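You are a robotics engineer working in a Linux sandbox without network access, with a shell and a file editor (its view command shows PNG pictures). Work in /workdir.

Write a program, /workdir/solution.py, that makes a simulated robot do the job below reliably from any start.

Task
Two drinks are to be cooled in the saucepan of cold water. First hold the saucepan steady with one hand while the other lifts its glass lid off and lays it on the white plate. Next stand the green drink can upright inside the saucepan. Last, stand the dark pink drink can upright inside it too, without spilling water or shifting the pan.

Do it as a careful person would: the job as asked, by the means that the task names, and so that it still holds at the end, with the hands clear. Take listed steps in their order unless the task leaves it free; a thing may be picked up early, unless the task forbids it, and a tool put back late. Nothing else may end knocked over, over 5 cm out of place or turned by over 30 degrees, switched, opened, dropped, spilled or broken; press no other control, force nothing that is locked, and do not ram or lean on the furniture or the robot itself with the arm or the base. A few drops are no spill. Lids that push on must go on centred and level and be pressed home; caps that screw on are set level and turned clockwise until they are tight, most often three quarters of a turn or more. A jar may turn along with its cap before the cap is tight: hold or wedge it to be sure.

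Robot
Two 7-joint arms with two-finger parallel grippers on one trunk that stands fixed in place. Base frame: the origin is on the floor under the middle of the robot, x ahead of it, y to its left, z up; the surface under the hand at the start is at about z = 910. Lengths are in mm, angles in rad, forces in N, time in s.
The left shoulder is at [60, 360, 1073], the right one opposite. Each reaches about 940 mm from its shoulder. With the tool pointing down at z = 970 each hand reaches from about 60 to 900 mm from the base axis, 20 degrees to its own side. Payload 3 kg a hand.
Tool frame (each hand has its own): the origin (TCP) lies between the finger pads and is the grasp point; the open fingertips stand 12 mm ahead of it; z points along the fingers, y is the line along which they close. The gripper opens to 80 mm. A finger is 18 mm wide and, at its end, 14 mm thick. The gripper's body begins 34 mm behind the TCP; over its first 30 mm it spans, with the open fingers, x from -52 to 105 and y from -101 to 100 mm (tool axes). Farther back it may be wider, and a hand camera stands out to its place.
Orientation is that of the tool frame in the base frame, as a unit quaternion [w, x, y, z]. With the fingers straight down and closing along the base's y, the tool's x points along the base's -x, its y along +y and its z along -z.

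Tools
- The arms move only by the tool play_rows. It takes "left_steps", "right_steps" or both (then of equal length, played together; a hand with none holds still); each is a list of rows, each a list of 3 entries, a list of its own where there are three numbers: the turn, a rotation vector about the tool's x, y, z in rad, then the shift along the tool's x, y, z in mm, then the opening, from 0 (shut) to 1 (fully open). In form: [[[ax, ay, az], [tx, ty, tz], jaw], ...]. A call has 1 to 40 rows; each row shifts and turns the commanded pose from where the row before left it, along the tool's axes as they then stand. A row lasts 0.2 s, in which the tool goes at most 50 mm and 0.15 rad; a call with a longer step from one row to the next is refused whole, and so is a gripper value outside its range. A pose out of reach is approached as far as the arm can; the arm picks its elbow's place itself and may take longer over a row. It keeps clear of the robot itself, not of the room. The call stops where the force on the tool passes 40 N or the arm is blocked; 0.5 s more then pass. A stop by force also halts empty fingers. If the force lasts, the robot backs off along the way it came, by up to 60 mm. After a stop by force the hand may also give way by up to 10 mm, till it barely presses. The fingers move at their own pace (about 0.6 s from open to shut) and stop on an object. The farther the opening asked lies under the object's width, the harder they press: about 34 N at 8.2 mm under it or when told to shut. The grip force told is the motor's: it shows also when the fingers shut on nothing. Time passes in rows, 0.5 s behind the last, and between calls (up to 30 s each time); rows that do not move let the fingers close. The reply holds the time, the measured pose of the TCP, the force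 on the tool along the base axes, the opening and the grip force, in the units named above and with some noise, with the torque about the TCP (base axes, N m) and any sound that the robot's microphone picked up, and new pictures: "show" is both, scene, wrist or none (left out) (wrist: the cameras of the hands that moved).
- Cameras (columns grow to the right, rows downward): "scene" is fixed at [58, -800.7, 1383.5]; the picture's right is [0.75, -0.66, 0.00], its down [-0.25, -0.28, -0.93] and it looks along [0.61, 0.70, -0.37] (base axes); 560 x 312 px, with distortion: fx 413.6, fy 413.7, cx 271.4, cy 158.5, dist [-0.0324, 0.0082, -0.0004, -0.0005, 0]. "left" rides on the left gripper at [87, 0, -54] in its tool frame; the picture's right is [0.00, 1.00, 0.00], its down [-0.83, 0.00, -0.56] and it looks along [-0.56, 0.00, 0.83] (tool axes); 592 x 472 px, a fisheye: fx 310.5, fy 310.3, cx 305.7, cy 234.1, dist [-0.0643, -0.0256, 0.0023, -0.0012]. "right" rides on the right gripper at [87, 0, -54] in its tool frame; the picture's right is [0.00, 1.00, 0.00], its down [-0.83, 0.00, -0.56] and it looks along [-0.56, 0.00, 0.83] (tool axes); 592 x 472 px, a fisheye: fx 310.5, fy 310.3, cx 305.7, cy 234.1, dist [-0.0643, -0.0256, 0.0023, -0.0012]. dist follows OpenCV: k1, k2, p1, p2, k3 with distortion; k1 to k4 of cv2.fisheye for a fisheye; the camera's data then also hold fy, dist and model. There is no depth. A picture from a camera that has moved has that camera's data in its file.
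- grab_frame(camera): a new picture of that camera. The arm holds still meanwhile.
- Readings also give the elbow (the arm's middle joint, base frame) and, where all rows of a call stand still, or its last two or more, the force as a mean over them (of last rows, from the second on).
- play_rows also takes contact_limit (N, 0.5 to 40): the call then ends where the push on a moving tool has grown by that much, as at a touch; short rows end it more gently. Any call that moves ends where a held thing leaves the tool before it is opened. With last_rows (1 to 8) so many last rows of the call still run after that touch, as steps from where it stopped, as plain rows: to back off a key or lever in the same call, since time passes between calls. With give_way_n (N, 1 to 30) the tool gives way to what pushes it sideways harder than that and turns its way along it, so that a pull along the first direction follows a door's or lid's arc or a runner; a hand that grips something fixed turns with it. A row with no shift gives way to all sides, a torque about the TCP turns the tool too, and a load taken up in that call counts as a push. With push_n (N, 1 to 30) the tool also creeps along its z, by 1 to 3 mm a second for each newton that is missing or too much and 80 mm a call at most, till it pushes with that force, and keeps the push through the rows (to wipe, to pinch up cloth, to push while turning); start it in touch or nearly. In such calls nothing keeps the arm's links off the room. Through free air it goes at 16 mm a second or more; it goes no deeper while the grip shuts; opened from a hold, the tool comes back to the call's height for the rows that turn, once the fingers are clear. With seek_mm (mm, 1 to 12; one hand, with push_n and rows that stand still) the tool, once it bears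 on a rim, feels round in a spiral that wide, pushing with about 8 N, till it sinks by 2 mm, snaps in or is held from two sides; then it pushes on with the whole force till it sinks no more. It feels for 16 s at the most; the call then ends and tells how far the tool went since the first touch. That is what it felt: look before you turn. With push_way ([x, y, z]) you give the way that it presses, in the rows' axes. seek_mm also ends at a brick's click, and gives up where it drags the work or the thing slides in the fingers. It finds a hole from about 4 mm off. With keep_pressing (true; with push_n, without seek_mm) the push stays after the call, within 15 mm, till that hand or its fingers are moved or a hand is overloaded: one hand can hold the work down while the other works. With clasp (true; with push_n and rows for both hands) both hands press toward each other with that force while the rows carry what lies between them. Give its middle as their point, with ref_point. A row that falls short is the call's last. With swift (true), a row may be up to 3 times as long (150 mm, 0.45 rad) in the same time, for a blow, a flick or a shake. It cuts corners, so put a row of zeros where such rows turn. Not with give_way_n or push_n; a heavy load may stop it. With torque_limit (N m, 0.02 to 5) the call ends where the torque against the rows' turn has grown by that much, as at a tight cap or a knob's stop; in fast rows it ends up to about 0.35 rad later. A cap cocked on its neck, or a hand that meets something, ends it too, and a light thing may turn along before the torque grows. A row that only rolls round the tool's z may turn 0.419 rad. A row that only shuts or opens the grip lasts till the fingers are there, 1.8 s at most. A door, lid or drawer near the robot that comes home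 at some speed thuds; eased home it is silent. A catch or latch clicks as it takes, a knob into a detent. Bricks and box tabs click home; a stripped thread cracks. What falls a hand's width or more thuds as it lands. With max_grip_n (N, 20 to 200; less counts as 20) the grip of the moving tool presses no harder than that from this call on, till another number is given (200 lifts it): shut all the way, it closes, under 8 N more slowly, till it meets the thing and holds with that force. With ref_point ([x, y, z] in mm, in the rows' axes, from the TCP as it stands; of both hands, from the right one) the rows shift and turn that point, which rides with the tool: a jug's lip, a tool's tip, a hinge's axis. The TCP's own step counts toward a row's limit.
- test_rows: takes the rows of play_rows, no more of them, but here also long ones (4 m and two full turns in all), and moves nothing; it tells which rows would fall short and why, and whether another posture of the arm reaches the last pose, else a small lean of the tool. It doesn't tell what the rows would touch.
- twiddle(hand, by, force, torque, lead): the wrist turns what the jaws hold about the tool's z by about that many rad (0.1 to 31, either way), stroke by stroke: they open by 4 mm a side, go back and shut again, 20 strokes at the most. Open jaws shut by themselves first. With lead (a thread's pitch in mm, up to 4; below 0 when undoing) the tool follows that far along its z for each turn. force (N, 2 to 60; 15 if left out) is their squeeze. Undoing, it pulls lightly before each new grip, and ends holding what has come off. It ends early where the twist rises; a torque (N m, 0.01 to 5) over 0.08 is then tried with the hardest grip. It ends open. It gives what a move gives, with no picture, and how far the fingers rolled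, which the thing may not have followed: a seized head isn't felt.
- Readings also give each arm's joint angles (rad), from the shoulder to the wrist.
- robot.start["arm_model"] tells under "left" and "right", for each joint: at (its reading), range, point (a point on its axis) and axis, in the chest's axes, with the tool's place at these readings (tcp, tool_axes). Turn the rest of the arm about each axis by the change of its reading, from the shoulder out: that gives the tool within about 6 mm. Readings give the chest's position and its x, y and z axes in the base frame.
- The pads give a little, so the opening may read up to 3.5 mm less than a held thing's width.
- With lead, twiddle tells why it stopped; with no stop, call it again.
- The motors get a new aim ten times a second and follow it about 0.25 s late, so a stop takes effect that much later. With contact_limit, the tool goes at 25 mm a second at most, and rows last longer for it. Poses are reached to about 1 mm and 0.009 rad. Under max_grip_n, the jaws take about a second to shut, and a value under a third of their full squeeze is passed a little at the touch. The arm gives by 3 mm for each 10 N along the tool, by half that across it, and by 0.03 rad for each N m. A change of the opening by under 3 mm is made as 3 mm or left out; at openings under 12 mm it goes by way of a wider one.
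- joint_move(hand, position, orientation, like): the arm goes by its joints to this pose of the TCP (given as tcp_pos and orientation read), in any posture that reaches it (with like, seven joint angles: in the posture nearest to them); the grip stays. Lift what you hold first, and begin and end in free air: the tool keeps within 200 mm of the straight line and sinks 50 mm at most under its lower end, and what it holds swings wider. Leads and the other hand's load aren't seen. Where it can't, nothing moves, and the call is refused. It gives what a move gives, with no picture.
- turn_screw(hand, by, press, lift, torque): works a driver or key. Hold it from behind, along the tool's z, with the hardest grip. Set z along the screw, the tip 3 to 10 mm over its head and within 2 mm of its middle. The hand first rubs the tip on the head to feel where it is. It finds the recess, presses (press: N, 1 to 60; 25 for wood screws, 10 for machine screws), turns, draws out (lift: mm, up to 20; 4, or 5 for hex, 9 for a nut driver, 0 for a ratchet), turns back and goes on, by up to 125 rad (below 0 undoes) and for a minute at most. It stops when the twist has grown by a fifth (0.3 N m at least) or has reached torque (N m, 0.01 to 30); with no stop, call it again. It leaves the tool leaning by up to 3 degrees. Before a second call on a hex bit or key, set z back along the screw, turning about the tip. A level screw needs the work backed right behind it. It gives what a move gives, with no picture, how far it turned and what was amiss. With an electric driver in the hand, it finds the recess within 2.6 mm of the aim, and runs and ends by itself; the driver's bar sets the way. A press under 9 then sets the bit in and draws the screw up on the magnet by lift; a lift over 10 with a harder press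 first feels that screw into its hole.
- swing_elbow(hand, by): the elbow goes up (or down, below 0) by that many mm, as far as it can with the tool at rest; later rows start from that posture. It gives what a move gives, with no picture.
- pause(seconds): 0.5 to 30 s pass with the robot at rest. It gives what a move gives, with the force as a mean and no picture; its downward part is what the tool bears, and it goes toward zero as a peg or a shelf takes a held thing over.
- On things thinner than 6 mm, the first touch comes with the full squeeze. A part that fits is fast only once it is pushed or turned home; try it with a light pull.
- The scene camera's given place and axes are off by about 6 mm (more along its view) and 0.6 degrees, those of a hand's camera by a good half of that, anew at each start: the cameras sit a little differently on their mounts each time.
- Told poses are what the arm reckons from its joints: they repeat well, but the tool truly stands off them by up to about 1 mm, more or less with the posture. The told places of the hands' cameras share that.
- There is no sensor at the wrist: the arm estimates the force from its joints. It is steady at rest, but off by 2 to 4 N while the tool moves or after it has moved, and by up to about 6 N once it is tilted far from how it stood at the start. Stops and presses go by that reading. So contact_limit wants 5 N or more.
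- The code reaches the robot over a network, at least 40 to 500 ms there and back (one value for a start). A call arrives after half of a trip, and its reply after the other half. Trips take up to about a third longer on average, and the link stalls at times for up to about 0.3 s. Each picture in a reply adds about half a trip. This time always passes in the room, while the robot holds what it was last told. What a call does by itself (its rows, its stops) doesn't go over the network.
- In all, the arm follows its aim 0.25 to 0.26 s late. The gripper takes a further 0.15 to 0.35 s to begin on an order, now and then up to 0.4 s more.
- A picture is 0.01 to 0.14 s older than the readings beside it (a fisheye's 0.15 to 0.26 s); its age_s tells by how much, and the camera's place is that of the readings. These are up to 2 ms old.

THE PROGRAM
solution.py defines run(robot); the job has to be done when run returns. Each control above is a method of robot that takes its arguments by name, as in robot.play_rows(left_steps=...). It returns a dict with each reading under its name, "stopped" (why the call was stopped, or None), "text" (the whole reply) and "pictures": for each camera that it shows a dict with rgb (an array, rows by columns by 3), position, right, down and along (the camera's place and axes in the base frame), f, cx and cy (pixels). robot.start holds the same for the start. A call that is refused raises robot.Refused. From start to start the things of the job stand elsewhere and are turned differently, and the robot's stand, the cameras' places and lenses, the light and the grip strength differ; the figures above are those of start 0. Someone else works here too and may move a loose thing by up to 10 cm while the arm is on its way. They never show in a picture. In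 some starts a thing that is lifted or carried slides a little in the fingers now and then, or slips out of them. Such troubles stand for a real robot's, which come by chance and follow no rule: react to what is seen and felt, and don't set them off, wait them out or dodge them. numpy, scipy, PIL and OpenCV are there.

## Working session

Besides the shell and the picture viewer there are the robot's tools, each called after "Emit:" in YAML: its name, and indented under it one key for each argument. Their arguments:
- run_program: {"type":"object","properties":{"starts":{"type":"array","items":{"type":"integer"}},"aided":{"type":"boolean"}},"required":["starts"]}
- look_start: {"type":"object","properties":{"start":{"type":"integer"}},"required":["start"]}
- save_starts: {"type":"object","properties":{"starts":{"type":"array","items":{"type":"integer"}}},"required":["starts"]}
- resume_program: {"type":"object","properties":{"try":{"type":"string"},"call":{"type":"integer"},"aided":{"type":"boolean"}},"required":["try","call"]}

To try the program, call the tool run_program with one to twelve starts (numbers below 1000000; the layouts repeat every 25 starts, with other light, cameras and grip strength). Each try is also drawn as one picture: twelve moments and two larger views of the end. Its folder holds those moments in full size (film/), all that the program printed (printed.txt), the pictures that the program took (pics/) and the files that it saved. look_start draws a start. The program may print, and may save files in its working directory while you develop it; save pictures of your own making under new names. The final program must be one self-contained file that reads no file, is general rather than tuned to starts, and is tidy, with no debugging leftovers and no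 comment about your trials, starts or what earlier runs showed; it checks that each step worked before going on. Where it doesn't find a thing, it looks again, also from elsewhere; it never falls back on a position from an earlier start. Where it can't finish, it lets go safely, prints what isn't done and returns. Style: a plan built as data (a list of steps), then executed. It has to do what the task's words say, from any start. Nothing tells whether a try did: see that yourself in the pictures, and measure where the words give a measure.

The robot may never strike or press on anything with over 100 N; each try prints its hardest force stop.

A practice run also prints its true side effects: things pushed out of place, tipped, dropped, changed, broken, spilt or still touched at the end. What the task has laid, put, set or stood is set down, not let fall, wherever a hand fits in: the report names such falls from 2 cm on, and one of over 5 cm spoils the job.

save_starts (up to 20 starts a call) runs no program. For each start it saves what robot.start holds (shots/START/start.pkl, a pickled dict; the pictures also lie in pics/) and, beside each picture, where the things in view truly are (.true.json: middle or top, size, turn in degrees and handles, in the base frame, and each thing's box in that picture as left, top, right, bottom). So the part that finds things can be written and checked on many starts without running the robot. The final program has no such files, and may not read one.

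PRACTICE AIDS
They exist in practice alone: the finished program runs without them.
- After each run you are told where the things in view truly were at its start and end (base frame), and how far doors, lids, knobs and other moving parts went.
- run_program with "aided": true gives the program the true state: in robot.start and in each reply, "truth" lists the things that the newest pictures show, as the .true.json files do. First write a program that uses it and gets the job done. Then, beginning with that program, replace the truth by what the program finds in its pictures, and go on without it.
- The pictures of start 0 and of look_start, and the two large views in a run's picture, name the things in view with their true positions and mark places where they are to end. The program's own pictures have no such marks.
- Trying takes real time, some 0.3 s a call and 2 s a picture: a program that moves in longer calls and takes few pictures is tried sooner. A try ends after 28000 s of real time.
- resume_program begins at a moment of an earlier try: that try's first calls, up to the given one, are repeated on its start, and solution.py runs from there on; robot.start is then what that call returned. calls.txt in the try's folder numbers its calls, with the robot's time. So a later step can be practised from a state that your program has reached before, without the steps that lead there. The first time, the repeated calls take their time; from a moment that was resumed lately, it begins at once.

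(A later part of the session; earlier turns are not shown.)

Emit:
run_program:
  starts: [601010,602019,603020,604002,605006,606014,607016,608009,609012,610024,611004,612022]

```text
start 601010: the program ran to its end; ended at 228 s after 87 calls; force stops 0; side effects: none; picture: runs/031_start601010/film.png
truly, at the start (base frame, mm): saucepan middle [355.0, -146.0, 959.0], turned 165.0 degrees; saucepan lid middle [436.0, -167.0, 1025.0], turned 165.0 degrees; greasy plate middle [491.0, 316.0, 920.0], turned 7.0 degrees; drink can middle [659.0, 106.0, 977.0], turned -87.0 degrees; drink can middle [865.0, 74.0, 977.0], turned 41.0 degrees; dishwasher tablet middle [730.0, -181.0, 917.0], turned 115.0 degrees; dishwasher tablet middle [730.0, -241.0, 917.0], turned 90.0 degrees; dishwasher tablet middle [730.0, -121.0, 917.0], turned 140.0 degrees
truly, at the end (base frame, mm): saucepan middle [355.0, -147.0, 959.0], turned 166.0 degrees; saucepan lid middle [491.0, 316.0, 952.0], turned -107.0 degrees; greasy plate middle [491.0, 316.0, 920.0], turned 7.0 degrees; drink can middle [456.0, -200.0, 982.0], turned -87.0 degrees; drink can middle [418.0, -138.0, 982.0], turned 0.0 degrees
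truly, parts that move: top kitchen sink unit drawer slides from 0 (shut) to 475 (open) mm: 0 at the start, 0 to 0 on the way, 0 at the end; second kitchen sink unit drawer slides from 0 (shut) to 475 (open) mm: 0 at the start, 0 to 0 on the way, 0 at the end
Done: the lid lies on the plate and both cans stand in the pan.

start 602019: the program ran to its end; ended at 214 s after 81 calls; force stops 0; side effects: none; picture: runs/031_start602019/film.png
truly, at the start (base frame, mm): saucepan middle [386.0, -132.0, 959.0], turned 148.0 degrees; saucepan lid middle [457.0, -176.0, 1025.0], turned 148.0 degrees; greasy plate middle [466.0, 260.0, 920.0], turned 102.0 degrees; drink can middle [778.0, 231.0, 977.0], turned -102.0 degrees; drink can middle [779.0, -1.0, 977.0], turned -74.0 degrees; dishwasher tablet middle [630.0, -240.0, 917.0], turned 90.0 degrees; dishwasher tablet middle [630.0, -180.0, 917.0], turned 115.0 degrees; dishwasher tablet middle [630.0, -120.0, 917.0], turned 140.0 degrees
truly, at the end (base frame, mm): saucepan middle [386.0, -131.0, 959.0], turned 148.0 degrees; saucepan lid middle [465.0, 258.0, 952.0], turned 162.0 degrees; greasy plate middle [466.0, 260.0, 920.0], turned 102.0 degrees; drink can middle [424.0, -157.0, 982.0], turned -155.0 degrees; drink can middle [488.0, -195.0, 982.0], turned 42.0 degrees; dishwasher tablet middle [630.0, -180.0, 917.0], turned 115.0 degrees; dishwasher tablet middle [630.0, -120.0, 917.0], turned 140.0 degrees; dishwasher tablet middle [630.0, -240.0, 917.0], turned 90.0 degrees
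truly, parts that move: top kitchen sink unit drawer slides from 0 (shut) to 475 (open) mm: 0 at the start, 0 to 0 on the way, 0 at the end; second kitchen sink unit drawer slides from 0 (shut) to 475 (open) mm: 0 at the start, 0 to 0 on the way, 0 at the end; tap lever turns from 0 (shut) to 40 (open) degrees: -0 at the start, -0 to -0 on the way, -0 at the end
Done: the lid lies on the plate and both cans stand in the pan.

start 603020: the program ran to its end; ended at 490 s after 191 calls; force stops 0; side effects: none; picture: runs/031_start603020/film.png
truly, at the start (base frame, mm): saucepan middle [711.0, 188.0, 959.0], turned -19.0 degrees; saucepan lid middle [633.0, 216.0, 1025.0], turned -19.0 degrees; greasy plate middle [348.0, 666.0, 920.0], turned 104.0 degrees; drink can middle [637.0, 511.0, 977.0], turned -48.0 degrees; saucepan top [633.0, 216.0, 915.0], turned -19.0 degrees; drink can middle [878.0, 499.0, 977.0], turned -163.0 degrees
truly, at the end (base frame, mm): saucepan middle [712.0, 188.0, 959.0], turned -20.0 degrees; saucepan lid middle [348.0, 667.0, 952.0], turned 88.0 degrees; greasy plate middle [348.0, 666.0, 920.0], turned 104.0 degrees; drink can middle [671.0, 216.0, 982.0], turned -69.0 degrees; saucepan top [634.0, 216.0, 915.0], turned -20.0 degrees; drink can middle [596.0, 214.0, 982.0], turned -96.0 degrees; dishwasher tablet middle [713.0, 471.0, 917.0], turned -175.0 degrees; dishwasher tablet middle [750.0, 424.0, 917.0], turned 160.0 degrees; dishwasher tablet middle [792.0, 381.0, 917.0], turned 135.0 degrees
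truly, parts that move: bake-off oven door turns from 0 (shut) to 88 (open) degrees: -0 at the start, -0 to -0 on the way, -0 at the end; top kitchen sink unit drawer slides from 0 (shut) to 475 (open) mm: 0 at the start, 0 to 0 on the way, 0 at the end; second kitchen sink unit drawer slides from 0 (shut) to 475 (open) mm: 0 at the start, 0 to 0 on the way, 0 at the end; bake-off oven temperature dial turns from 0 (shut) to 270 (open) degrees: -0 at the start, -0 to -0 on the way, -0 at the end; bake-off oven timer dial turns from 0 (shut) to 270 (open) degrees: 0 at the start, 0 to 0 on the way, 0 at the end; kitchen window handle turns from 0 (shut) to 90 (open) degrees: 0 at the start, 0 to 0 on the way, 0 at the end; kitchen window sash turns from 0 (shut) to 80 (open) degrees: 0 at the start, 0 to 0 on the way, 0 at the end
Trying to stand the pink can in the pan: the left hand was held up: stopped in row 6 (left hand): the held thing left the tool.
Trying to stand the pink can in the pan: the left hand was held up: stopped in row 6 (left hand): the held thing left the tool.
Done: the lid lies on the plate and both cans stand in the pan.

start 604002: the program ran to its end; ended at 196 s after 84 calls; force stops 0; side effects: none; picture: runs/031_start604002/film.png
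truly, at the start (base frame, mm): saucepan middle [413.0, -209.0, 959.0], turned -89.0 degrees; saucepan lid middle [412.0, -126.0, 1025.0], turned -89.0 degrees; greasy plate middle [557.0, 152.0, 920.0], turned -171.0 degrees; drink can middle [826.0, 98.0, 977.0], turned 108.0 degrees; saucepan top [412.0, -126.0, 915.0], turned -89.0 degrees; drink can middle [718.0, -55.0, 977.0], turned 175.0 degrees; tap spout middle [742.0, 504.0, 1182.0], turned to 0.0 degrees (shut 0.0, open 60.0); dishwasher tablet middle [630.0, -381.0, 917.0], turned 115.0 degrees; dishwasher tablet middle [630.0, -321.0, 917.0], turned 140.0 degrees; dishwasher tablet middle [630.0, -441.0, 917.0], turned 90.0 degrees; tap lever middle [820.0, 444.0, 982.0], turned to -0.0 degrees (shut 0.0, open 40.0)
truly, at the end (base frame, mm): saucepan middle [412.0, -209.0, 959.0], turned -90.0 degrees; saucepan lid middle [557.0, 152.0, 952.0], turned -52.0 degrees; greasy plate middle [557.0, 152.0, 920.0], turned -171.0 degrees; drink can middle [398.0, -92.0, 982.0], turned 46.0 degrees; drink can middle [427.0, -153.0, 982.0], turned -99.0 degrees; tap spout middle [742.0, 504.0, 1182.0], turned to 0.0 degrees (shut 0.0, open 60.0)
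truly, parts that move: tap spout turns from 0 (shut) to 60 (open) degrees: 0 at the start, 0 to 0 on the way, 0 at the end; tap lever turns from 0 (shut) to 40 (open) degrees: -0 at the start, -0 to -0 on the way, -0 at the end; top kitchen sink unit drawer slides from 0 (shut) to 475 (open) mm: 0 at the start, 0 to 0 on the way, 0 at the end
Done: the lid lies on the plate and both cans stand in the pan.

start 605006: the program ran to its end; ended at 897 s after 329 calls; force stops 0; side effects: none; picture: runs/031_start605006/film.png
truly, at the start (base frame, mm): saucepan middle [501.0, -257.0, 959.0], turned 121.0 degrees; saucepan lid middle [544.0, -328.0, 1025.0], turned 121.0 degrees; greasy plate middle [626.0, 278.0, 920.0], turned -41.0 degrees; drink can middle [847.0, 58.0, 977.0], turned -49.0 degrees; drink can middle [772.0, -100.0, 977.0], turned 1.0 degrees; dishwasher tablet middle [730.0, -291.0, 917.0], turned 90.0 degrees; dishwasher tablet middle [730.0, -231.0, 917.0], turned 115.0 degrees
truly, at the end (base frame, mm): saucepan middle [499.0, -259.0, 959.0], turned 124.0 degrees; saucepan lid middle [632.0, 285.0, 952.0], turned -158.0 degrees; greasy plate middle [627.0, 279.0, 920.0], turned -41.0 degrees; drink can middle [511.0, -309.0, 982.0], turned -54.0 degrees; saucepan top [545.0, -328.0, 915.0], turned 124.0 degrees; drink can middle [713.0, -58.0, 977.0], turned 18.0 degrees; dishwasher tablet middle [730.0, -171.0, 917.0], turned 140.0 degrees; dishwasher tablet middle [730.0, -231.0, 917.0], turned 115.0 degrees; dishwasher tablet middle [730.0, -291.0, 917.0], turned 90.0 degrees; tap spout middle [842.0, 654.0, 1182.0], turned to 0.0 degrees (shut 0.0, open 60.0)
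truly, parts that move: top kitchen sink unit drawer slides from 0 (shut) to 475 (open) mm: 0 at the start, 0 to 0 on the way, 0 at the end; second kitchen sink unit drawer slides from 0 (shut) to 475 (open) mm: 0 at the start, 0 to 0 on the way, 0 at the end; tap lever turns from 0 (shut) to 40 (open) degrees: -0 at the start, -0 to -0 on the way, -0 at the end; tap spout turns from 0 (shut) to 60 (open) degrees: 0 at the start, 0 to 0 on the way, 0 at the end; bake-off oven door turns from 0 (shut) to 88 (open) degrees: -0 at the start, -0 to -0 on the way, -0 at the end; kitchen window handle turns from 0 (shut) to 90 (open) degrees: 0 at the start, 0 to 0 on the way, 0 at the end
Trying to stand the pink can in the pan: the pink can has slid in the fingers.
Trying to stand the pink can in the pan: the load did not come to stand where it should.
Trying to stand the pink can in the pan: the pan is not where it was.
Trying to stand the pink can in the pan: the right arm has no free way.
Trying to stand the pink can in the pan: the grip on the pink can is not sound.
Trying to stand the pink can in the pan: the pan is not where it was.
Trying to stand the pink can in the pan: the pan is not where it was.
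Not done: stand the pink can in the pan; lay back any tablet that was knocked; take the hands clear.

start 606014: the program ran to its end; ended at 344 s after 119 calls; force stops 0; side effects: none; picture: runs/031_start606014/film.png
truly, at the start (base frame, mm): saucepan middle [530.0, -257.0, 959.0], turned 109.0 degrees; saucepan lid middle [557.0, -336.0, 1025.0], turned 109.0 degrees; greasy plate middle [673.0, 235.0, 920.0], turned -114.0 degrees; drink can middle [718.0, -147.0, 977.0], turned 89.0 degrees; saucepan top [557.0, -336.0, 915.0], turned 109.0 degrees; drink can middle [891.0, -271.0, 977.0], turned 44.0 degrees; dishwasher tablet middle [730.0, -220.0, 917.0], turned 140.0 degrees
truly, at the end (base frame, mm): saucepan middle [531.0, -256.0, 959.0], turned 109.0 degrees; saucepan lid middle [674.0, 236.0, 952.0], turned 151.0 degrees; greasy plate middle [673.0, 235.0, 920.0], turned -114.0 degrees; drink can middle [540.0, -304.0, 982.0], turned 94.0 degrees; saucepan top [558.0, -335.0, 915.0], turned 109.0 degrees; drink can middle [580.0, -370.0, 982.0], turned 122.0 degrees; dishwasher tablet middle [730.0, -280.0, 917.0], turned 115.0 degrees; dishwasher tablet middle [730.0, -340.0, 917.0], turned 90.0 degrees; dishwasher tablet middle [730.0, -220.0, 917.0], turned 140.0 degrees
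truly, parts that move: top kitchen sink unit drawer slides from 0 (shut) to 475 (open) mm: 0 at the start, 0 to 0 on the way, 0 at the end; second kitchen sink unit drawer slides from 0 (shut) to 475 (open) mm: 0 at the start, 0 to 0 on the way, 0 at the end; tap spout turns from 0 (shut) to 60 (open) degrees: 0 at the start, 0 to 0 on the way, 0 at the end; tap lever turns from 0 (shut) to 40 (open) degrees: -0 at the start, -0 to -0 on the way, -0 at the end
Trying to hold the pan and lay its lid on the plate: the plate is not where it was.
Done: the lid lies on the plate and both cans stand in the pan.

start 607016: the program ran to its end; ended at 215 s after 83 calls; force stops 0; side effects: none; picture: runs/031_start607016/film.png
truly, at the start (base frame, mm): saucepan middle [341.0, -106.0, 959.0], turned 141.0 degrees; saucepan lid middle [405.0, -159.0, 1025.0], turned 141.0 degrees; greasy plate middle [327.0, 238.0, 920.0], turned -77.0 degrees; drink can middle [752.0, -90.0, 977.0], turned -95.0 degrees; saucepan top [405.0, -159.0, 915.0], turned 141.0 degrees; drink can middle [617.0, 85.0, 977.0], turned -8.0 degrees; dishwasher tablet middle [580.0, -290.0, 917.0], turned 90.0 degrees; dishwasher tablet middle [580.0, -230.0, 917.0], turned 115.0 degrees; dishwasher tablet middle [580.0, -170.0, 917.0], turned 140.0 degrees; top kitchen sink unit drawer middle [466.0, -148.0, 786.0], slid to 0.0 (shut 0.0, open 475.0); tap spout middle [692.0, 654.0, 1182.0], turned to 0.0 degrees (shut 0.0, open 60.0)
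truly, at the end (base frame, mm): saucepan middle [341.0, -106.0, 959.0], turned 141.0 degrees; saucepan lid middle [326.0, 239.0, 952.0], turned -142.0 degrees; greasy plate middle [327.0, 238.0, 920.0], turned -77.0 degrees; drink can middle [370.0, -174.0, 982.0], turned -92.0 degrees; saucepan top [405.0, -158.0, 915.0], turned 141.0 degrees; drink can middle [440.0, -143.0, 982.0], turned -110.0 degrees
truly, parts that move: top kitchen sink unit drawer slides from 0 (shut) to 475 (open) mm: 0 at the start, 0 to 0 on the way, 0 at the end; tap spout turns from 0 (shut) to 60 (open) degrees: 0 at the start, 0 to 0 on the way, 0 at the end; second kitchen sink unit drawer slides from 0 (shut) to 475 (open) mm: 0 at the start, 0 to 0 on the way, 0 at the end
Done: the lid lies on the plate and both cans stand in the pan.

start 608009: the program ran to its end; ended at 241 s after 79 calls; force stops 0; side effects: none; picture: runs/031_start608009/film.png
truly, at the start (base frame, mm): saucepan middle [604.0, -268.0, 959.0], turned -107.0 degrees; saucepan lid middle [629.0, -189.0, 1025.0], turned -107.0 degrees; greasy plate middle [562.0, 263.0, 920.0], turned 143.0 degrees; drink can middle [902.0, 368.0, 977.0], turned -115.0 degrees; drink can middle [864.0, 35.0, 977.0], turned 173.0 degrees; dishwasher tablet middle [780.0, -240.0, 917.0], turned 90.0 degrees; dishwasher tablet middle [780.0, -180.0, 917.0], turned 115.0 degrees; dishwasher tablet middle [780.0, -120.0, 917.0], turned 140.0 degrees
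truly, at the end (base frame, mm): saucepan middle [604.0, -268.0, 959.0], turned -107.0 degrees; saucepan lid middle [563.0, 262.0, 952.0], turned -57.0 degrees; greasy plate middle [562.0, 263.0, 920.0], turned 143.0 degrees; drink can middle [660.0, -209.0, 982.0], turned -157.0 degrees; saucepan top [629.0, -189.0, 915.0], turned -107.0 degrees; drink can middle [596.0, -172.0, 982.0], turned 160.0 degrees; dishwasher tablet middle [780.0, -240.0, 917.0], turned 90.0 degrees; dishwasher tablet middle [780.0, -180.0, 917.0], turned 115.0 degrees; dishwasher tablet middle [780.0, -120.0, 917.0], turned 140.0 degrees
truly, parts that move: top kitchen sink unit drawer slides from 0 (shut) to 475 (open) mm: 0 at the start, 0 to 0 on the way, 0 at the end; second kitchen sink unit drawer slides from 0 (shut) to 475 (open) mm: 0 at the start, 0 to 0 on the way, 0 at the end; tap spout turns from 0 (shut) to 60 (open) degrees: 0 at the start, 0 to 0 on the way, 0 at the end; tap lever turns from 0 (shut) to 40 (open) degrees: -0 at the start, -0 to -0 on the way, -0 at the end
Done: the lid lies on the plate and both cans stand in the pan.

start 609012: the program ran to its end; ended at 213 s after 83 calls; force stops 0; side effects: none; picture: runs/031_start609012/film.png
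truly, at the start (base frame, mm): saucepan middle [659.0, 111.0, 959.0], turned -1.0 degrees; saucepan lid middle [576.0, 113.0, 1025.0], turned -1.0 degrees; greasy plate middle [584.0, 344.0, 920.0], turned -103.0 degrees; drink can middle [875.0, 260.0, 977.0], turned -64.0 degrees; saucepan top [576.0, 113.0, 915.0], turned -1.0 degrees; drink can middle [892.0, 62.0, 977.0], turned 98.0 degrees; dishwasher tablet middle [780.0, -121.0, 917.0], turned 140.0 degrees
truly, at the end (base frame, mm): saucepan middle [660.0, 111.0, 959.0], turned -2.0 degrees; saucepan lid middle [585.0, 346.0, 952.0], turned 33.0 degrees; greasy plate middle [584.0, 344.0, 920.0], turned -103.0 degrees; drink can middle [609.0, 97.0, 982.0], turned -99.0 degrees; saucepan top [577.0, 114.0, 915.0], turned -2.0 degrees; drink can middle [543.0, 133.0, 982.0], turned 61.0 degrees
truly, parts that move: top kitchen sink unit drawer slides from 0 (shut) to 475 (open) mm: 0 at the start, 0 to 0 on the way, 0 at the end; tap spout turns from 0 (shut) to 60 (open) degrees: 0 at the start, 0 to 0 on the way, 0 at the end; tap lever turns from 0 (shut) to 40 (open) degrees: -0 at the start, -0 to -0 on the way, -0 at the end
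Done: the lid lies on the plate and both cans stand in the pan.

start 610024: the program ran to its end; ended at 401 s after 161 calls; force stops 0; side effects: none; picture: runs/031_start610024/film.png
truly, at the start (base frame, mm): saucepan middle [509.0, -235.0, 959.0], turned 104.0 degrees; saucepan lid middle [530.0, -316.0, 1025.0], turned 104.0 degrees; greasy plate middle [786.0, 288.0, 920.0], turned -152.0 degrees; drink can middle [820.0, 100.0, 977.0], turned 90.0 degrees; saucepan top [530.0, -316.0, 915.0], turned 104.0 degrees; drink can middle [908.0, 97.0, 977.0], turned -142.0 degrees; dishwasher tablet middle [780.0, -290.0, 917.0], turned 90.0 degrees; dishwasher tablet middle [780.0, -230.0, 917.0], turned 115.0 degrees; dishwasher tablet middle [780.0, -170.0, 917.0], turned 140.0 degrees
truly, at the end (base frame, mm): saucepan middle [510.0, -235.0, 959.0], turned 105.0 degrees; saucepan lid middle [786.0, 284.0, 952.0], turned -126.0 degrees; greasy plate middle [786.0, 288.0, 920.0], turned -152.0 degrees; drink can middle [512.0, -284.0, 982.0], turned 66.0 degrees; saucepan top [531.0, -316.0, 915.0], turned 105.0 degrees; drink can middle [908.0, 97.0, 977.0], turned -142.0 degrees
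truly, parts that move: tap spout turns from 0 (shut) to 60 (open) degrees: 0 at the start, 0 to 0 on the way, 0 at the end; top kitchen sink unit drawer slides from 0 (shut) to 475 (open) mm: 0 at the start, 0 to 0 on the way, 0 at the end; second kitchen sink unit drawer slides from 0 (shut) to 475 (open) mm: 0 at the start, 0 to 0 on the way, 0 at the end; tap lever turns from 0 (shut) to 40 (open) degrees: -0 at the start, -0 to -0 on the way, -0 at the end
Trying to stand the pink can in the pan: neither hand has a way to move the pink can.
Trying to stand the pink can in the pan: neither hand has a way to move the pink can.
Trying to stand the pink can in the pan: neither hand has a way to move the pink can.
Trying to stand the pink can in the pan: neither hand has a way to move the pink can.
Trying to stand the pink can in the pan: neither hand has a way to move the pink can.
Trying to stand the pink can in the pan: neither hand has a way to move the pink can.
Trying to stand the pink can in the pan: neither hand has a way to move the pink can.
Trying to stand the pink can in the pan: neither hand has a way to move the pink can.
Trying to stand the pink can in the pan: neither hand has a way to move the pink can.
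Trying to stand the pink can in the pan: neither hand has a way to move the pink can.
Trying to stand the pink can in the pan: neither hand has a way to move the pink can.
Trying to stand the pink can in the pan: neither hand has a way to move the pink can.
Not done: stand the pink can in the pan; lay back any tablet that was knocked; take the hands clear.

start 611004: the program ran to its end; ended at 206 s after 81 calls; force stops 0; side effects: none; picture: runs/031_start611004/film.png
truly, at the start (base frame, mm): saucepan middle [518.0, -342.0, 959.0], turned -90.0 degrees; saucepan lid middle [519.0, -259.0, 1025.0], turned -90.0 degrees; greasy plate middle [499.0, 18.0, 920.0], turned -108.0 degrees; drink can middle [926.0, -21.0, 977.0], turned 176.0 degrees; saucepan top [519.0, -259.0, 915.0], turned -90.0 degrees; drink can middle [784.0, 7.0, 977.0], turned 113.0 degrees; dishwasher tablet middle [730.0, -291.0, 917.0], turned 90.0 degrees; dishwasher tablet middle [730.0, -231.0, 917.0], turned 115.0 degrees; dishwasher tablet middle [730.0, -171.0, 917.0], turned 140.0 degrees
truly, at the end (base frame, mm): saucepan middle [517.0, -342.0, 959.0], turned -90.0 degrees; saucepan lid middle [499.0, 18.0, 952.0], turned -108.0 degrees; greasy plate middle [499.0, 18.0, 920.0], turned -108.0 degrees; drink can middle [502.0, -291.0, 982.0], turned 149.0 degrees; drink can middle [537.0, -223.0, 982.0], turned 17.0 degrees; dishwasher tablet middle [730.0, -291.0, 917.0], turned 90.0 degrees; dishwasher tablet middle [730.0, -231.0, 917.0], turned 115.0 degrees; dishwasher tablet middle [730.0, -171.0, 917.0], turned 140.0 degrees
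truly, parts that move: top kitchen sink unit drawer slides from 0 (shut) to 475 (open) mm: 0 at the start, 0 to 0 on the way, 0 at the end; second kitchen sink unit drawer slides from 0 (shut) to 475 (open) mm: 0 at the start, 0 to 0 on the way, 0 at the end
Done: the lid lies on the plate and both cans stand in the pan.

start 612022: the program ran to its end; ended at 208 s after 80 calls; force stops 0; side effects: none; picture: runs/031_start612022/film.png
truly, at the start (base frame, mm): saucepan middle [523.0, -199.0, 959.0], turned -121.0 degrees; saucepan lid middle [565.0, -127.0, 1025.0], turned -121.0 degrees; greasy plate middle [578.0, 182.0, 920.0], turned -80.0 degrees; drink can middle [888.0, -127.0, 977.0], turned -102.0 degrees; saucepan top [565.0, -127.0, 915.0], turned -121.0 degrees; drink can middle [931.0, -247.0, 977.0], turned 111.0 degrees; dishwasher tablet middle [780.0, -291.0, 917.0], turned 90.0 degrees; dishwasher tablet middle [780.0, -231.0, 917.0], turned 115.0 degrees; dishwasher tablet middle [780.0, -171.0, 917.0], turned 140.0 degrees
truly, at the end (base frame, mm): saucepan middle [522.0, -198.0, 959.0], turned -121.0 degrees; saucepan lid middle [578.0, 182.0, 952.0], turned -90.0 degrees; greasy plate middle [578.0, 182.0, 920.0], turned -80.0 degrees; drink can middle [600.0, -127.0, 982.0], turned -112.0 degrees; drink can middle [527.0, -126.0, 982.0], turned 120.0 degrees
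truly, parts that move: top kitchen sink unit drawer slides from 0 (shut) to 475 (open) mm: 0 at the start, 0 to 0 on the way, 0 at the end; second kitchen sink unit drawer slides from 0 (shut) to 475 (open) mm: 0 at the start, 0 to 0 on the way, 0 at the end
Done: the lid lies on the plate and both cans stand in the pan.
```

```bash
cd /workdir && ls && ls runs | tail -5 && ls runs/031 && wc src/*.py && cat src/a_head.py src/b_arm.py src/c_world.py
```

```text
dev
pics
runs
shots
solution.py
src
src_018
src_020
src_024
src_bak_012
start0
summ.py
031_start608009
031_start609012
031_start610024
031_start611004
031_start612022ls: cannot access 'runs/031': No such file or directory
```

```bash
cd /workdir && cat src/d_plan.py
```

```text
# ---------------------------------------------------------------- planning

TAKE = ("hover", "near", "grasp")
CARRY = ("raised", "aloft", "via", "above")
LEAVE = ("down", "off", "away")
MIN_GAP, MIN_ARM_GAP = 5.0, 16.0
LID_GRIP, TABLET_GRIP = 46.0, 15.5  # the TCP's height over the foot of the held thing
SPINE = np.array([-40, 0, 40])[:, None, None]  # points along a can's axis, from its middle


@dataclass
class Motion:
    """One way for a hand to take a thing and, for a transfer, to put it elsewhere."""
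    side: str
    name: str
    cost: float
    poses: dict  # name of a waypoint: (position, axes)
    entry: np.ndarray  # the posture at the "hover" waypoint
    track: np.ndarray  # postures along the whole motion, the one at the grasp first
    origin: Thing  # where it expects the thing
    choice: int = 0  # which of the thing's places it goes to
    place: np.ndarray = None  # where the thing's foot ends
    rolls: bool = False  # the thing is rolled under the open fingers, not gripped

    def through(self, *keys):
        return [self.poses[key] for key in keys if key in self.poses]

    def shift(self, keys, by):
        for key in set(keys) & set(self.poses):
            self.poses[key] = (self.poses[key][0] + by, self.poses[key][1])


def shortfall(gap, wanted):
    return np.maximum(0, 1 - gap / wanted)


def passable(gaps, wanted):
    """Whether ways keep a wanted gap, or at least grow no tighter than they are at their start."""
    return gaps.min(-1) > np.minimum(wanted, gaps[..., 0] - 1)


def headroom(world, balls):
    """How far an arm keeps over anything that may stand on the counter."""
    return (box_gap(-60 - world.depth(balls), balls[..., 2] - FREE_Z) - Arm.RADII)[..., Arm.LINK > 1].min(-1)


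def in_free_air(world, balls):
    return (headroom(world, balls) > 0) & (world.arm_gap(balls) > 12)


def approach(arm, postures, grasp):
    """The waypoints close before a grasp pose and, in free air, above it."""
    position, axes = grasp
    near, far = position - 70 * axes[..., 2], position - 110 * axes[..., 2]
    hang = position[:, 2] - (arm.balls(postures)[..., 2] - Arm.RADII)[:, Arm.LINK >= 5].min(1)
    return (near, axes), (at_height(far, np.maximum(FREE_Z + 25 + hang, FREE_Z + 100)), axes)


def select(poses, keep):
    return {name: (position[keep], axes[keep]) for name, (position, axes) in poses.items()}


def reachable(arm, poses, costs, limit, rng):
    """Indices of unbarred samples that the arm can grasp and that lie within its length, and its postures there."""
    keep = np.flatnonzero(np.all([costs < np.inf, *map(arm.may_reach, poses.values())], 0))[:limit]
    postures, reached = arm.postures_at(select(poses, keep)["grasp"], rng)
    return keep[reached], postures[reached]


def rate_motions(world, arm, name, poses, postures, costs, ends):
    """Add the ways in and out to sampled waypoints, follow them, and return the sound motions, best first."""
    if not len(postures):
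        return []
    poses["near"], poses["hover"] = approach(arm, postures, poses["grasp"])
    if "down" in poses:
        end, axes = poses["down"]
        poses["off"] = (end - 25 * axes[..., 2] + 30 * UP, axes)
        poses["away"] = (at_height(end - 80 * axes[..., 2], poses["hover"][0][:, 2]), axes)
    inward, fine = arm.follow(postures, [poses[key] for key in TAKE[::-1]], 3)
    outward, reached = arm.follow(postures, [poses[key] for key in ("grasp",) + CARRY + LEAVE if key in poses])
    keep = np.flatnonzero(fine & reached)
    track = np.concatenate([inward, outward], 1)[keep]
    balls = arm.balls(track)
    gap = world.arm_gap(balls, but=name).min(1)
    coming = balls[:, :inward.shape[1]]
    palm_gap = (world.thing_gap([name], coming) - Arm.RADII)[..., Arm.BODY].min((1, 2))
    sound = (gap > MIN_GAP) & (palm_gap > (0 if name in CANS else MIN_GAP)) & in_free_air(world, coming[:, -1])
    costs = costs[keep] + arm.strain(track) + 3 * shortfall(np.minimum(gap, palm_gap) if name == "pan" else gap, 25)
    motions = [Motion(arm.side, name, costs[i], select(poses, keep[i]), inward[keep[i], -1], track[i],
                      replace(world.things[name]), *ends[keep[i]]) for i in np.flatnonzero(sound)]
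    return sorted(motions, key=lambda motion: motion.cost)


def carried_path(poses):
    """Closely spaced TCP positions (..., m, 3) along the carrying legs of a transfer."""
    corners = [poses[key][0] for key in CARRY]
    return np.concatenate([np.linspace(a, b, 12, axis=-2) for a, b in zip(corners, corners[1:])], -2)


def grip_offsets(name, lean, azimuth):
    """From a thing's foot to the TCP. A can is held as deep as keeps the palm off its rim."""
    if name not in CANS:
        return np.tile((LID_GRIP if name == "lid" else TABLET_GRIP) * UP, (len(lean), 1))
    short = 4 * np.sin(lean)
    depth = np.minimum(28, (30 - (CAN_RADIUS - 4.5 - short) * np.sin(lean)) / np.cos(lean))
    return (CAN_HEIGHT - depth)[:, None] * UP - short[:, None] * heading(azimuth)


def plan_transfers(world, arm, name, rng, count=40000):
    """Ways for one hand to carry a thing, upright, to where it belongs."""
    choices = rng.integers(len(world.places_for(name)), size=count)
    foot, places = world.things[name].foot, world.places_for(name)[choices]
    lean = np.maximum(0, rng.uniform(-0.15, 1.15, count))
    flipped = rng.random(count) < 0.25
    azimuths = [bearing(point - arm.shoulder) + rng.normal(0, 1, count) * rng.choice([0.15, 0.8], count)
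                for point in (foot, places)]
    costs = 1.2 * lean ** 2 + 0.5 * flipped
    if name in TABLETS:  # taken by two opposite faces; it may be gripped and laid a little askew
        square = world.things[name].yaw + np.pi / 2 * rng.integers(4, size=count)
        turn, skews = turn_home(world.things[name], world.homes[name]), rng.uniform(-1, 1, (2, count))
        azimuths = [square + 0.35 * skews[0], square + turn + 0.12 * skews[1]]
        costs += (skews ** 2).sum(0)
    first, last = (tool_axes(azimuth, lean, np.pi * flipped) for azimuth in azimuths)
    start, end = foot + grip_offsets(name, lean, azimuths[0]), places + grip_offsets(name, lean, azimuths[1])
    grip = (start - foot)[:, 2]

    clear = COUNTER_Z + (TABLET_HEIGHT if name in TABLETS else PAN_HEIGHT) + 15 + LOADS[name][2] + grip
    extra = rng.choice([0, 0, 45, 90, 150], count)
    detour = rng.choice([0, 0, 1], count) * rng.uniform(-220, 220, count)
    inboard = rng.choice([0, 110], count) * np.sin(lean)
    aloft = at_height(start - inboard[:, None] * heading(azimuths[0]), clear + extra)
    above = at_height(end, clear + extra * rng.integers(2, size=count))
    via = at_height((aloft + above) / 2, clear + extra) + detour[:, None] * heading(bearing(end - start) + np.pi / 2)
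    poses = {"grasp": (start, first), "raised": (start + 28 * UP, first), "aloft": (aloft, first),
             "via": (via, between((aloft, first), (above, last), 0.5)[1]), "above": (above, last), "down": (end, last)}
    costs += extra / 200 + np.abs(detour) / 400

    keep, postures = reachable(arm, poses, costs, 1500, rng)
    feet = carried_path(select(poses, keep)) - grip[keep, None, None] * UP
    strides = np.linalg.norm(np.diff(feet, axis=1), axis=-1)
    costs[keep] += (strides * shortfall(world.load_gap(name, feet[:, 1:], berth=15), 14)).sum(1) / 50
    passes = passable(world.load_gap(name, feet), MIN_GAP)
    keep, postures = keep[passes], postures[passes]
    ends = list(zip(choices[keep], places[keep]))
    return rate_motions(world, arm, name, select(poses, keep), postures, costs[keep], ends)


def plan_holds(world, arm, rng, count=20000):
    """Ways for one hand to grip the pan's handle, from above or slanted round it."""
    pan = world.things["pan"]
    reach = rng.uniform(135, 225, count)
    lean = rng.uniform(-1.0, 1.0, count)
    slant = rng.choice([0, 1, 1], count) * rng.uniform(-1.1, 1.1, count)
    flipped = rng.random(count) < 0.5
    position = pan.foot + reach[:, None] * heading(pan.yaw) + handle_height(reach)[:, None] * UP
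    axes = turned(heading(pan.yaw), slant) @ tool_axes(np.full(count, pan.yaw + np.pi), lean, np.pi * flipped)
    costs = 0.5 * lean ** 2 + 2.0 * np.abs(slant) + np.abs(reach - 190) / 100
    poses = {"grasp": (position, axes)}
    keep, postures = reachable(arm, poses, costs, 3000, rng)
    return rate_motions(world, arm, "pan", select(poses, keep), postures, costs[keep], [()] * len(keep))


def sweep_costs(world, name, spines):
    """What a fallen can risks on paths, given as points of its axis (stage, point, path, 3); infinite if barred."""
    room = np.minimum(world.thing_gap(world.others(name), spines), world.inland(spines)).min(1).T - CAN_RADIUS
    shove = 0
    for tablet in [*world.homes.values(), *world.tablets]:
        distance = np.linalg.norm(spines - tablet.foot - CAN_RADIUS * UP, axis=-1).min(1)
        shove = np.maximum(shove, np.minimum(distance[0], CAN_RADIUS + TABLET_RADIUS + 9) - distance.min(0))
    costs = 5 * shortfall(room[:, -1], 40) + shove / 2
    return np.where(passable(room, MIN_GAP) & (world.sideways(spines[-1].mean(0)) < 15), costs, np.inf)


def plan_rightings(world, arm, name, rng, count=40000):
    """Ways for one hand to tip a fallen can upright where it lies or, at a cost, to draw it nearer."""
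    can = world.things[name]
    tips = rng.random(count) < 0.7
    lean = rng.uniform(0.5, 1.5, count)
    slant, skew, spin = rng.uniform(-1, 1, (3, count)) * rng.choice([0.2, 1], (3, count)) * [[0.25], [0.3], [1.8]]
    yaw = can.yaw + np.pi * rng.integers(2, size=count) * ~tips
    grip = (grip_offsets(name, lean, slant) - CAN_HEIGHT / 2 * UP)[..., None]
    middle = can.foot + ((can_axes(yaw) - can_axes(yaw + skew)) @ grip)[..., 0]  # once the fingers have squared it
    homeward = heading(bearing(arm.shoulder - can.foot) + rng.uniform(-1.6, 1.6, count))
    shift = np.where(tips[:, None], rng.uniform(-38, 38, (count, 1)) * heading(yaw),
                     rng.uniform(20, 150, (count, 1)) * homeward)

    def stage(share, lift):
        rise = tips * share * np.pi / 2
        axes = can_axes(yaw + skew + spin * share ** 2, rise)
        height = COUNTER_Z + lift + CAN_RADIUS * np.cos(rise) + CAN_HEIGHT / 2 * np.sin(rise)
        centre = at_height(middle + share * shift, height)
        return (centre + (axes @ grip)[..., 0], axes @ tool_axes(slant, lean)), centre + SPINE * axes[..., 2]

    stages, spines = zip(*map(stage, (0, 0.2, 0.45, 0.75, 1, 1), (0, 3, 3, 3, 5, 0)))
    poses = dict(zip(("grasp", *CARRY, "down"), stages))
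    reach = level_distance(middle + shift, arm.shoulder)
    outward = np.cos(can.yaw + skew + spin - bearing(can.foot - arm.shoulder))  # crosswise, it is easiest to tip
    costs = 3 * np.abs(slant) + 4 * np.abs(skew) + sweep_costs(world, name, np.array(spines))
    costs += np.where(tips, 0.5 * np.abs(spin), 10 + np.abs(reach - 550) / 40 + 3 * np.abs(outward + 0.3))
    keep, postures = reachable(arm, poses, costs, 4000, rng)
    ends = [(0, place) for place in at_height(middle + shift, COUNTER_Z)[keep]]
    return rate_motions(world, arm, name, select(poses, keep), postures, costs[keep], ends)


def plan_rollings(world, arm, name, rng, count=2000):
    """Ways for one hand's fingertips to roll a fallen can a little nearer, as a last resort."""
    can = world.things[name]
    across = heading(can.yaw + np.pi / 2)
    outward = across * np.sign(across @ (can.foot - arm.shoulder))
    axes = tool_axes(bearing(outward), rng.uniform(0.4, 1.1, count), np.pi * rng.integers(2, size=count))
    lower_edge = FINGER_TIP * axes[..., 2] - FINGER_WIDTH / 2 * np.sign(axes[:, 2:, 0]) * axes[..., 0]
    first, last = rng.uniform(0, 0.55, (count, 1)), -0.6  # the angles beyond the can's crest at which that edge bears

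    def stage(share, lift):
        angle = first + share * (last - first)
        centre = can.foot + CAN_RADIUS * (UP + (angle - first) * outward)
        touch = centre + CAN_RADIUS * (np.sin(angle) * outward + np.cos(angle) * UP)
        return (touch + lift * UP - lower_edge, axes), centre + SPINE * heading(can.yaw)

    stages, spines = zip(*map(stage, (0, 0, 0.25, 0.5, 0.75, 1), (8, -2.5, -2.5, -2.5, -2.5, 0)))
    poses, places = dict(zip(("grasp", *CARRY, "down"), stages)), at_height(spines[-1].mean(0), COUNTER_Z)
    costs = 4 + level_distance(places, arm.shoulder) / 40 - 4 * first[:, 0] + sweep_costs(world, name, np.array(spines))
    keep, postures = reachable(arm, poses, costs, count, rng)
    ends = [(0, place, True) for place in places[keep]]
    return rate_motions(world, arm, name, select(poses, keep), postures, costs[keep], ends)


def best_pair(arm, transfers, held, hold_costs, bound=np.inf):
    """The cheapest (cost, index of a hold, transfer of the lid) that keep apart, if under a bound."""
    best = None
    for transfer in transfers:
        alive = np.flatnonzero(hold_costs + transfer.cost < bound)
        gap = np.full(len(alive), np.inf)
        path = np.vstack([carried_path(transfer.poses)[::2],
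                          np.linspace(transfer.poses["above"][0], transfer.poses["down"][0], 6)])
        obstacles = [(balls, Arm.RADII) for balls in arm.balls(transfer.track)]
        for balls, radii in obstacles + [balls_of("lid", foot) for foot in path - LID_GRIP * UP]:
            gap = np.minimum(gap, ball_gap(held[alive], Arm.RADII, balls, radii))
            costs = hold_costs[alive] + transfer.cost + 10 * shortfall(gap, 55) ** 2
            keep = (gap > MIN_ARM_GAP) & (costs < bound)
            alive, gap, costs = alive[keep], gap[keep], costs[keep]
            if not len(alive):
                break
        else:
            bound = costs.min()
            best = (bound, alive[costs.argmin()], transfer)
    return best


def plan_uncovering(world, arms, rng):
    """The best hold on the handle and transfer of the lid; more are drawn where room is tight."""
    best, bound = None, np.inf
    for draw, side in enumerate(SIDES * 4):
        if draw >= len(SIDES) and bound < 3.5:
            break
        holder = arms[OTHER[side]]
        transfers = plan_transfers(world, arms[side], "lid", rng)
        holds = plan_holds(world, holder, rng) if transfers else []
        if holds:
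            held = holder.balls(np.array([hold.track[0] for hold in holds]))
            pair = best_pair(arms[side], transfers, held, np.array([hold.cost for hold in holds]), bound)
            if pair:
                bound, best = pair[0], (holds[pair[1]], pair[2])
    if best is None:
        raise Trouble("the hands cannot reach the handle, the lid and the plate together")
    return best


def plan_move(world, arms, name, rng):
    """The best motion of either hand with a thing, or None; a can leaves a good place for the other can."""
    def by_either_hand(scene, thing):
        planners = (plan_rightings, plan_rollings) if scene.things[thing].fallen else (plan_transfers,)
        motions = sum((planner(scene, arm, thing, rng) for arm in arms.values() for planner in planners), [])
        return sorted(motions, key=lambda motion: motion.cost)

    def cost_of_both(motion):
        sequels = by_either_hand(world.supposing(name, Thing(motion.place)), MATE[name])
        return motion.cost + (sequels[0].cost if sequels else 20)

    by_place = {}
    for motion in by_either_hand(world, name):
        by_place.setdefault(motion.choice, motion)
    choices = list(by_place.values())[:5]
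    return min(choices, key=cost_of_both) if len(choices) > 1 else next(iter(choices), None)


def plan_route(world, arm, start, goal, other_balls, rng):
    """Postures that lead an arm through free air to a goal."""
    def gaps(postures):
        balls = arm.balls(postures)
        return np.min([headroom(world, balls) + 15, world.arm_gap(balls), *world.room_gaps(balls),
                       ball_gap(balls, Arm.RADII, other_balls, Arm.RADII) - 10], 1)

    wanted = np.minimum(25, gaps(np.array([start, goal])) - 3)

    def clear(route):
        return all(all(gaps(np.linspace(a, b, 3 + int(np.abs(b - a).max() / 0.05))) > wanted)
                   for a, b in zip(route, route[1:]))

    if clear([start, goal]):
        return [start, goal]
    for spread in np.linspace(0.1, 0.9, 1500):
        shares = np.sort(rng.random(rng.integers(1, 3)))[:, None]
        stops = start + shares * (goal - start) + rng.normal(0, spread, (len(shares), 7))
        stops = np.clip(stops, arm.low + 0.15, arm.high - 0.15)
        if all(gaps(stops) > wanted) and clear([start, *stops, goal]):
            return [start, *stops, goal]
    raise Trouble(f"the {arm.side} arm has no free way")


def plan_retreat(world, arm, posture, other_balls, rng, count=300):
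    """Two poses that take an empty hand back and up into free air with the most room round it."""
    position, axes = arm.pose(posture)
    back = rng.uniform(0, 100, (count, 1)) * axes[:, 2]
    first = position - back + rng.uniform(0, 60, (count, 1)) * UP
    second = at_height(first - back / 2 + rng.normal(0, 25, (count, 3)), FREE_Z + rng.uniform(90, 200, count))
    poses = [(np.broadcast_to(point, (count, 3)), np.tile(axes, (count, 1, 1))) for point in (position, first, second)]
    track, reached = arm.follow(np.tile(posture, (count, 1)), poses, 6)
    balls = arm.balls(track)
    gaps = np.minimum(world.arm_gap(balls), ball_gap(balls, Arm.RADII, other_balls, Arm.RADII) - MIN_GAP)
    pinch = np.maximum(0, np.minimum(gaps[:, 0], 20) - gaps.min(1))
    best = (pinch + shortfall(gaps, 25).mean(1) + 8 * ~reached + 3 * ~in_free_air(world, balls[:, -1])).argmin()
    return (first[best], axes), (second[best], axes)


def plan_lookout(world, arm, posture, point, other_balls, rng, count=1600):
    """A posture in free air, well clear of some balls, from which the camera sees a point."""
    spot = point + rng.uniform(0, 950, count)[:, None] * heading(rng.uniform(-np.pi, np.pi, count))
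    spot = at_height(spot, COUNTER_Z + rng.uniform(340, 470, count))
    away = level_distance(spot, point)
    azimuth = bearing(point - spot + 120 * heading(bearing(spot - arm.shoulder)))
    lean = np.clip(np.arctan2(away, 400) - 0.4 + rng.normal(0, 0.1, count), 0, 0.7)
    postures, keep = arm.postures_at((spot, tool_axes(azimuth, lean)), rng)
    balls = arm.balls(postures)
    keep &= in_free_air(world, balls) & (world.arm_gap(balls) > 60) & (spot[:, 0] > arm.shoulder[0] + 200)
    costs = np.abs(away - 90) / 150 + 0.3 * np.abs(postures - posture).max(1) + np.abs(postures[:, 2])
    costs += arm.strain(postures[:, None])
    for wanted, index in product((90, 35), np.flatnonzero(keep)[np.argsort(costs[keep])]):
        if ball_gap(balls[index], Arm.RADII, other_balls, np.resize(Arm.RADII, len(other_balls))) > wanted:
            return postures[index]
    raise Trouble(f"the {arm.side} arm has nowhere to look from")
```

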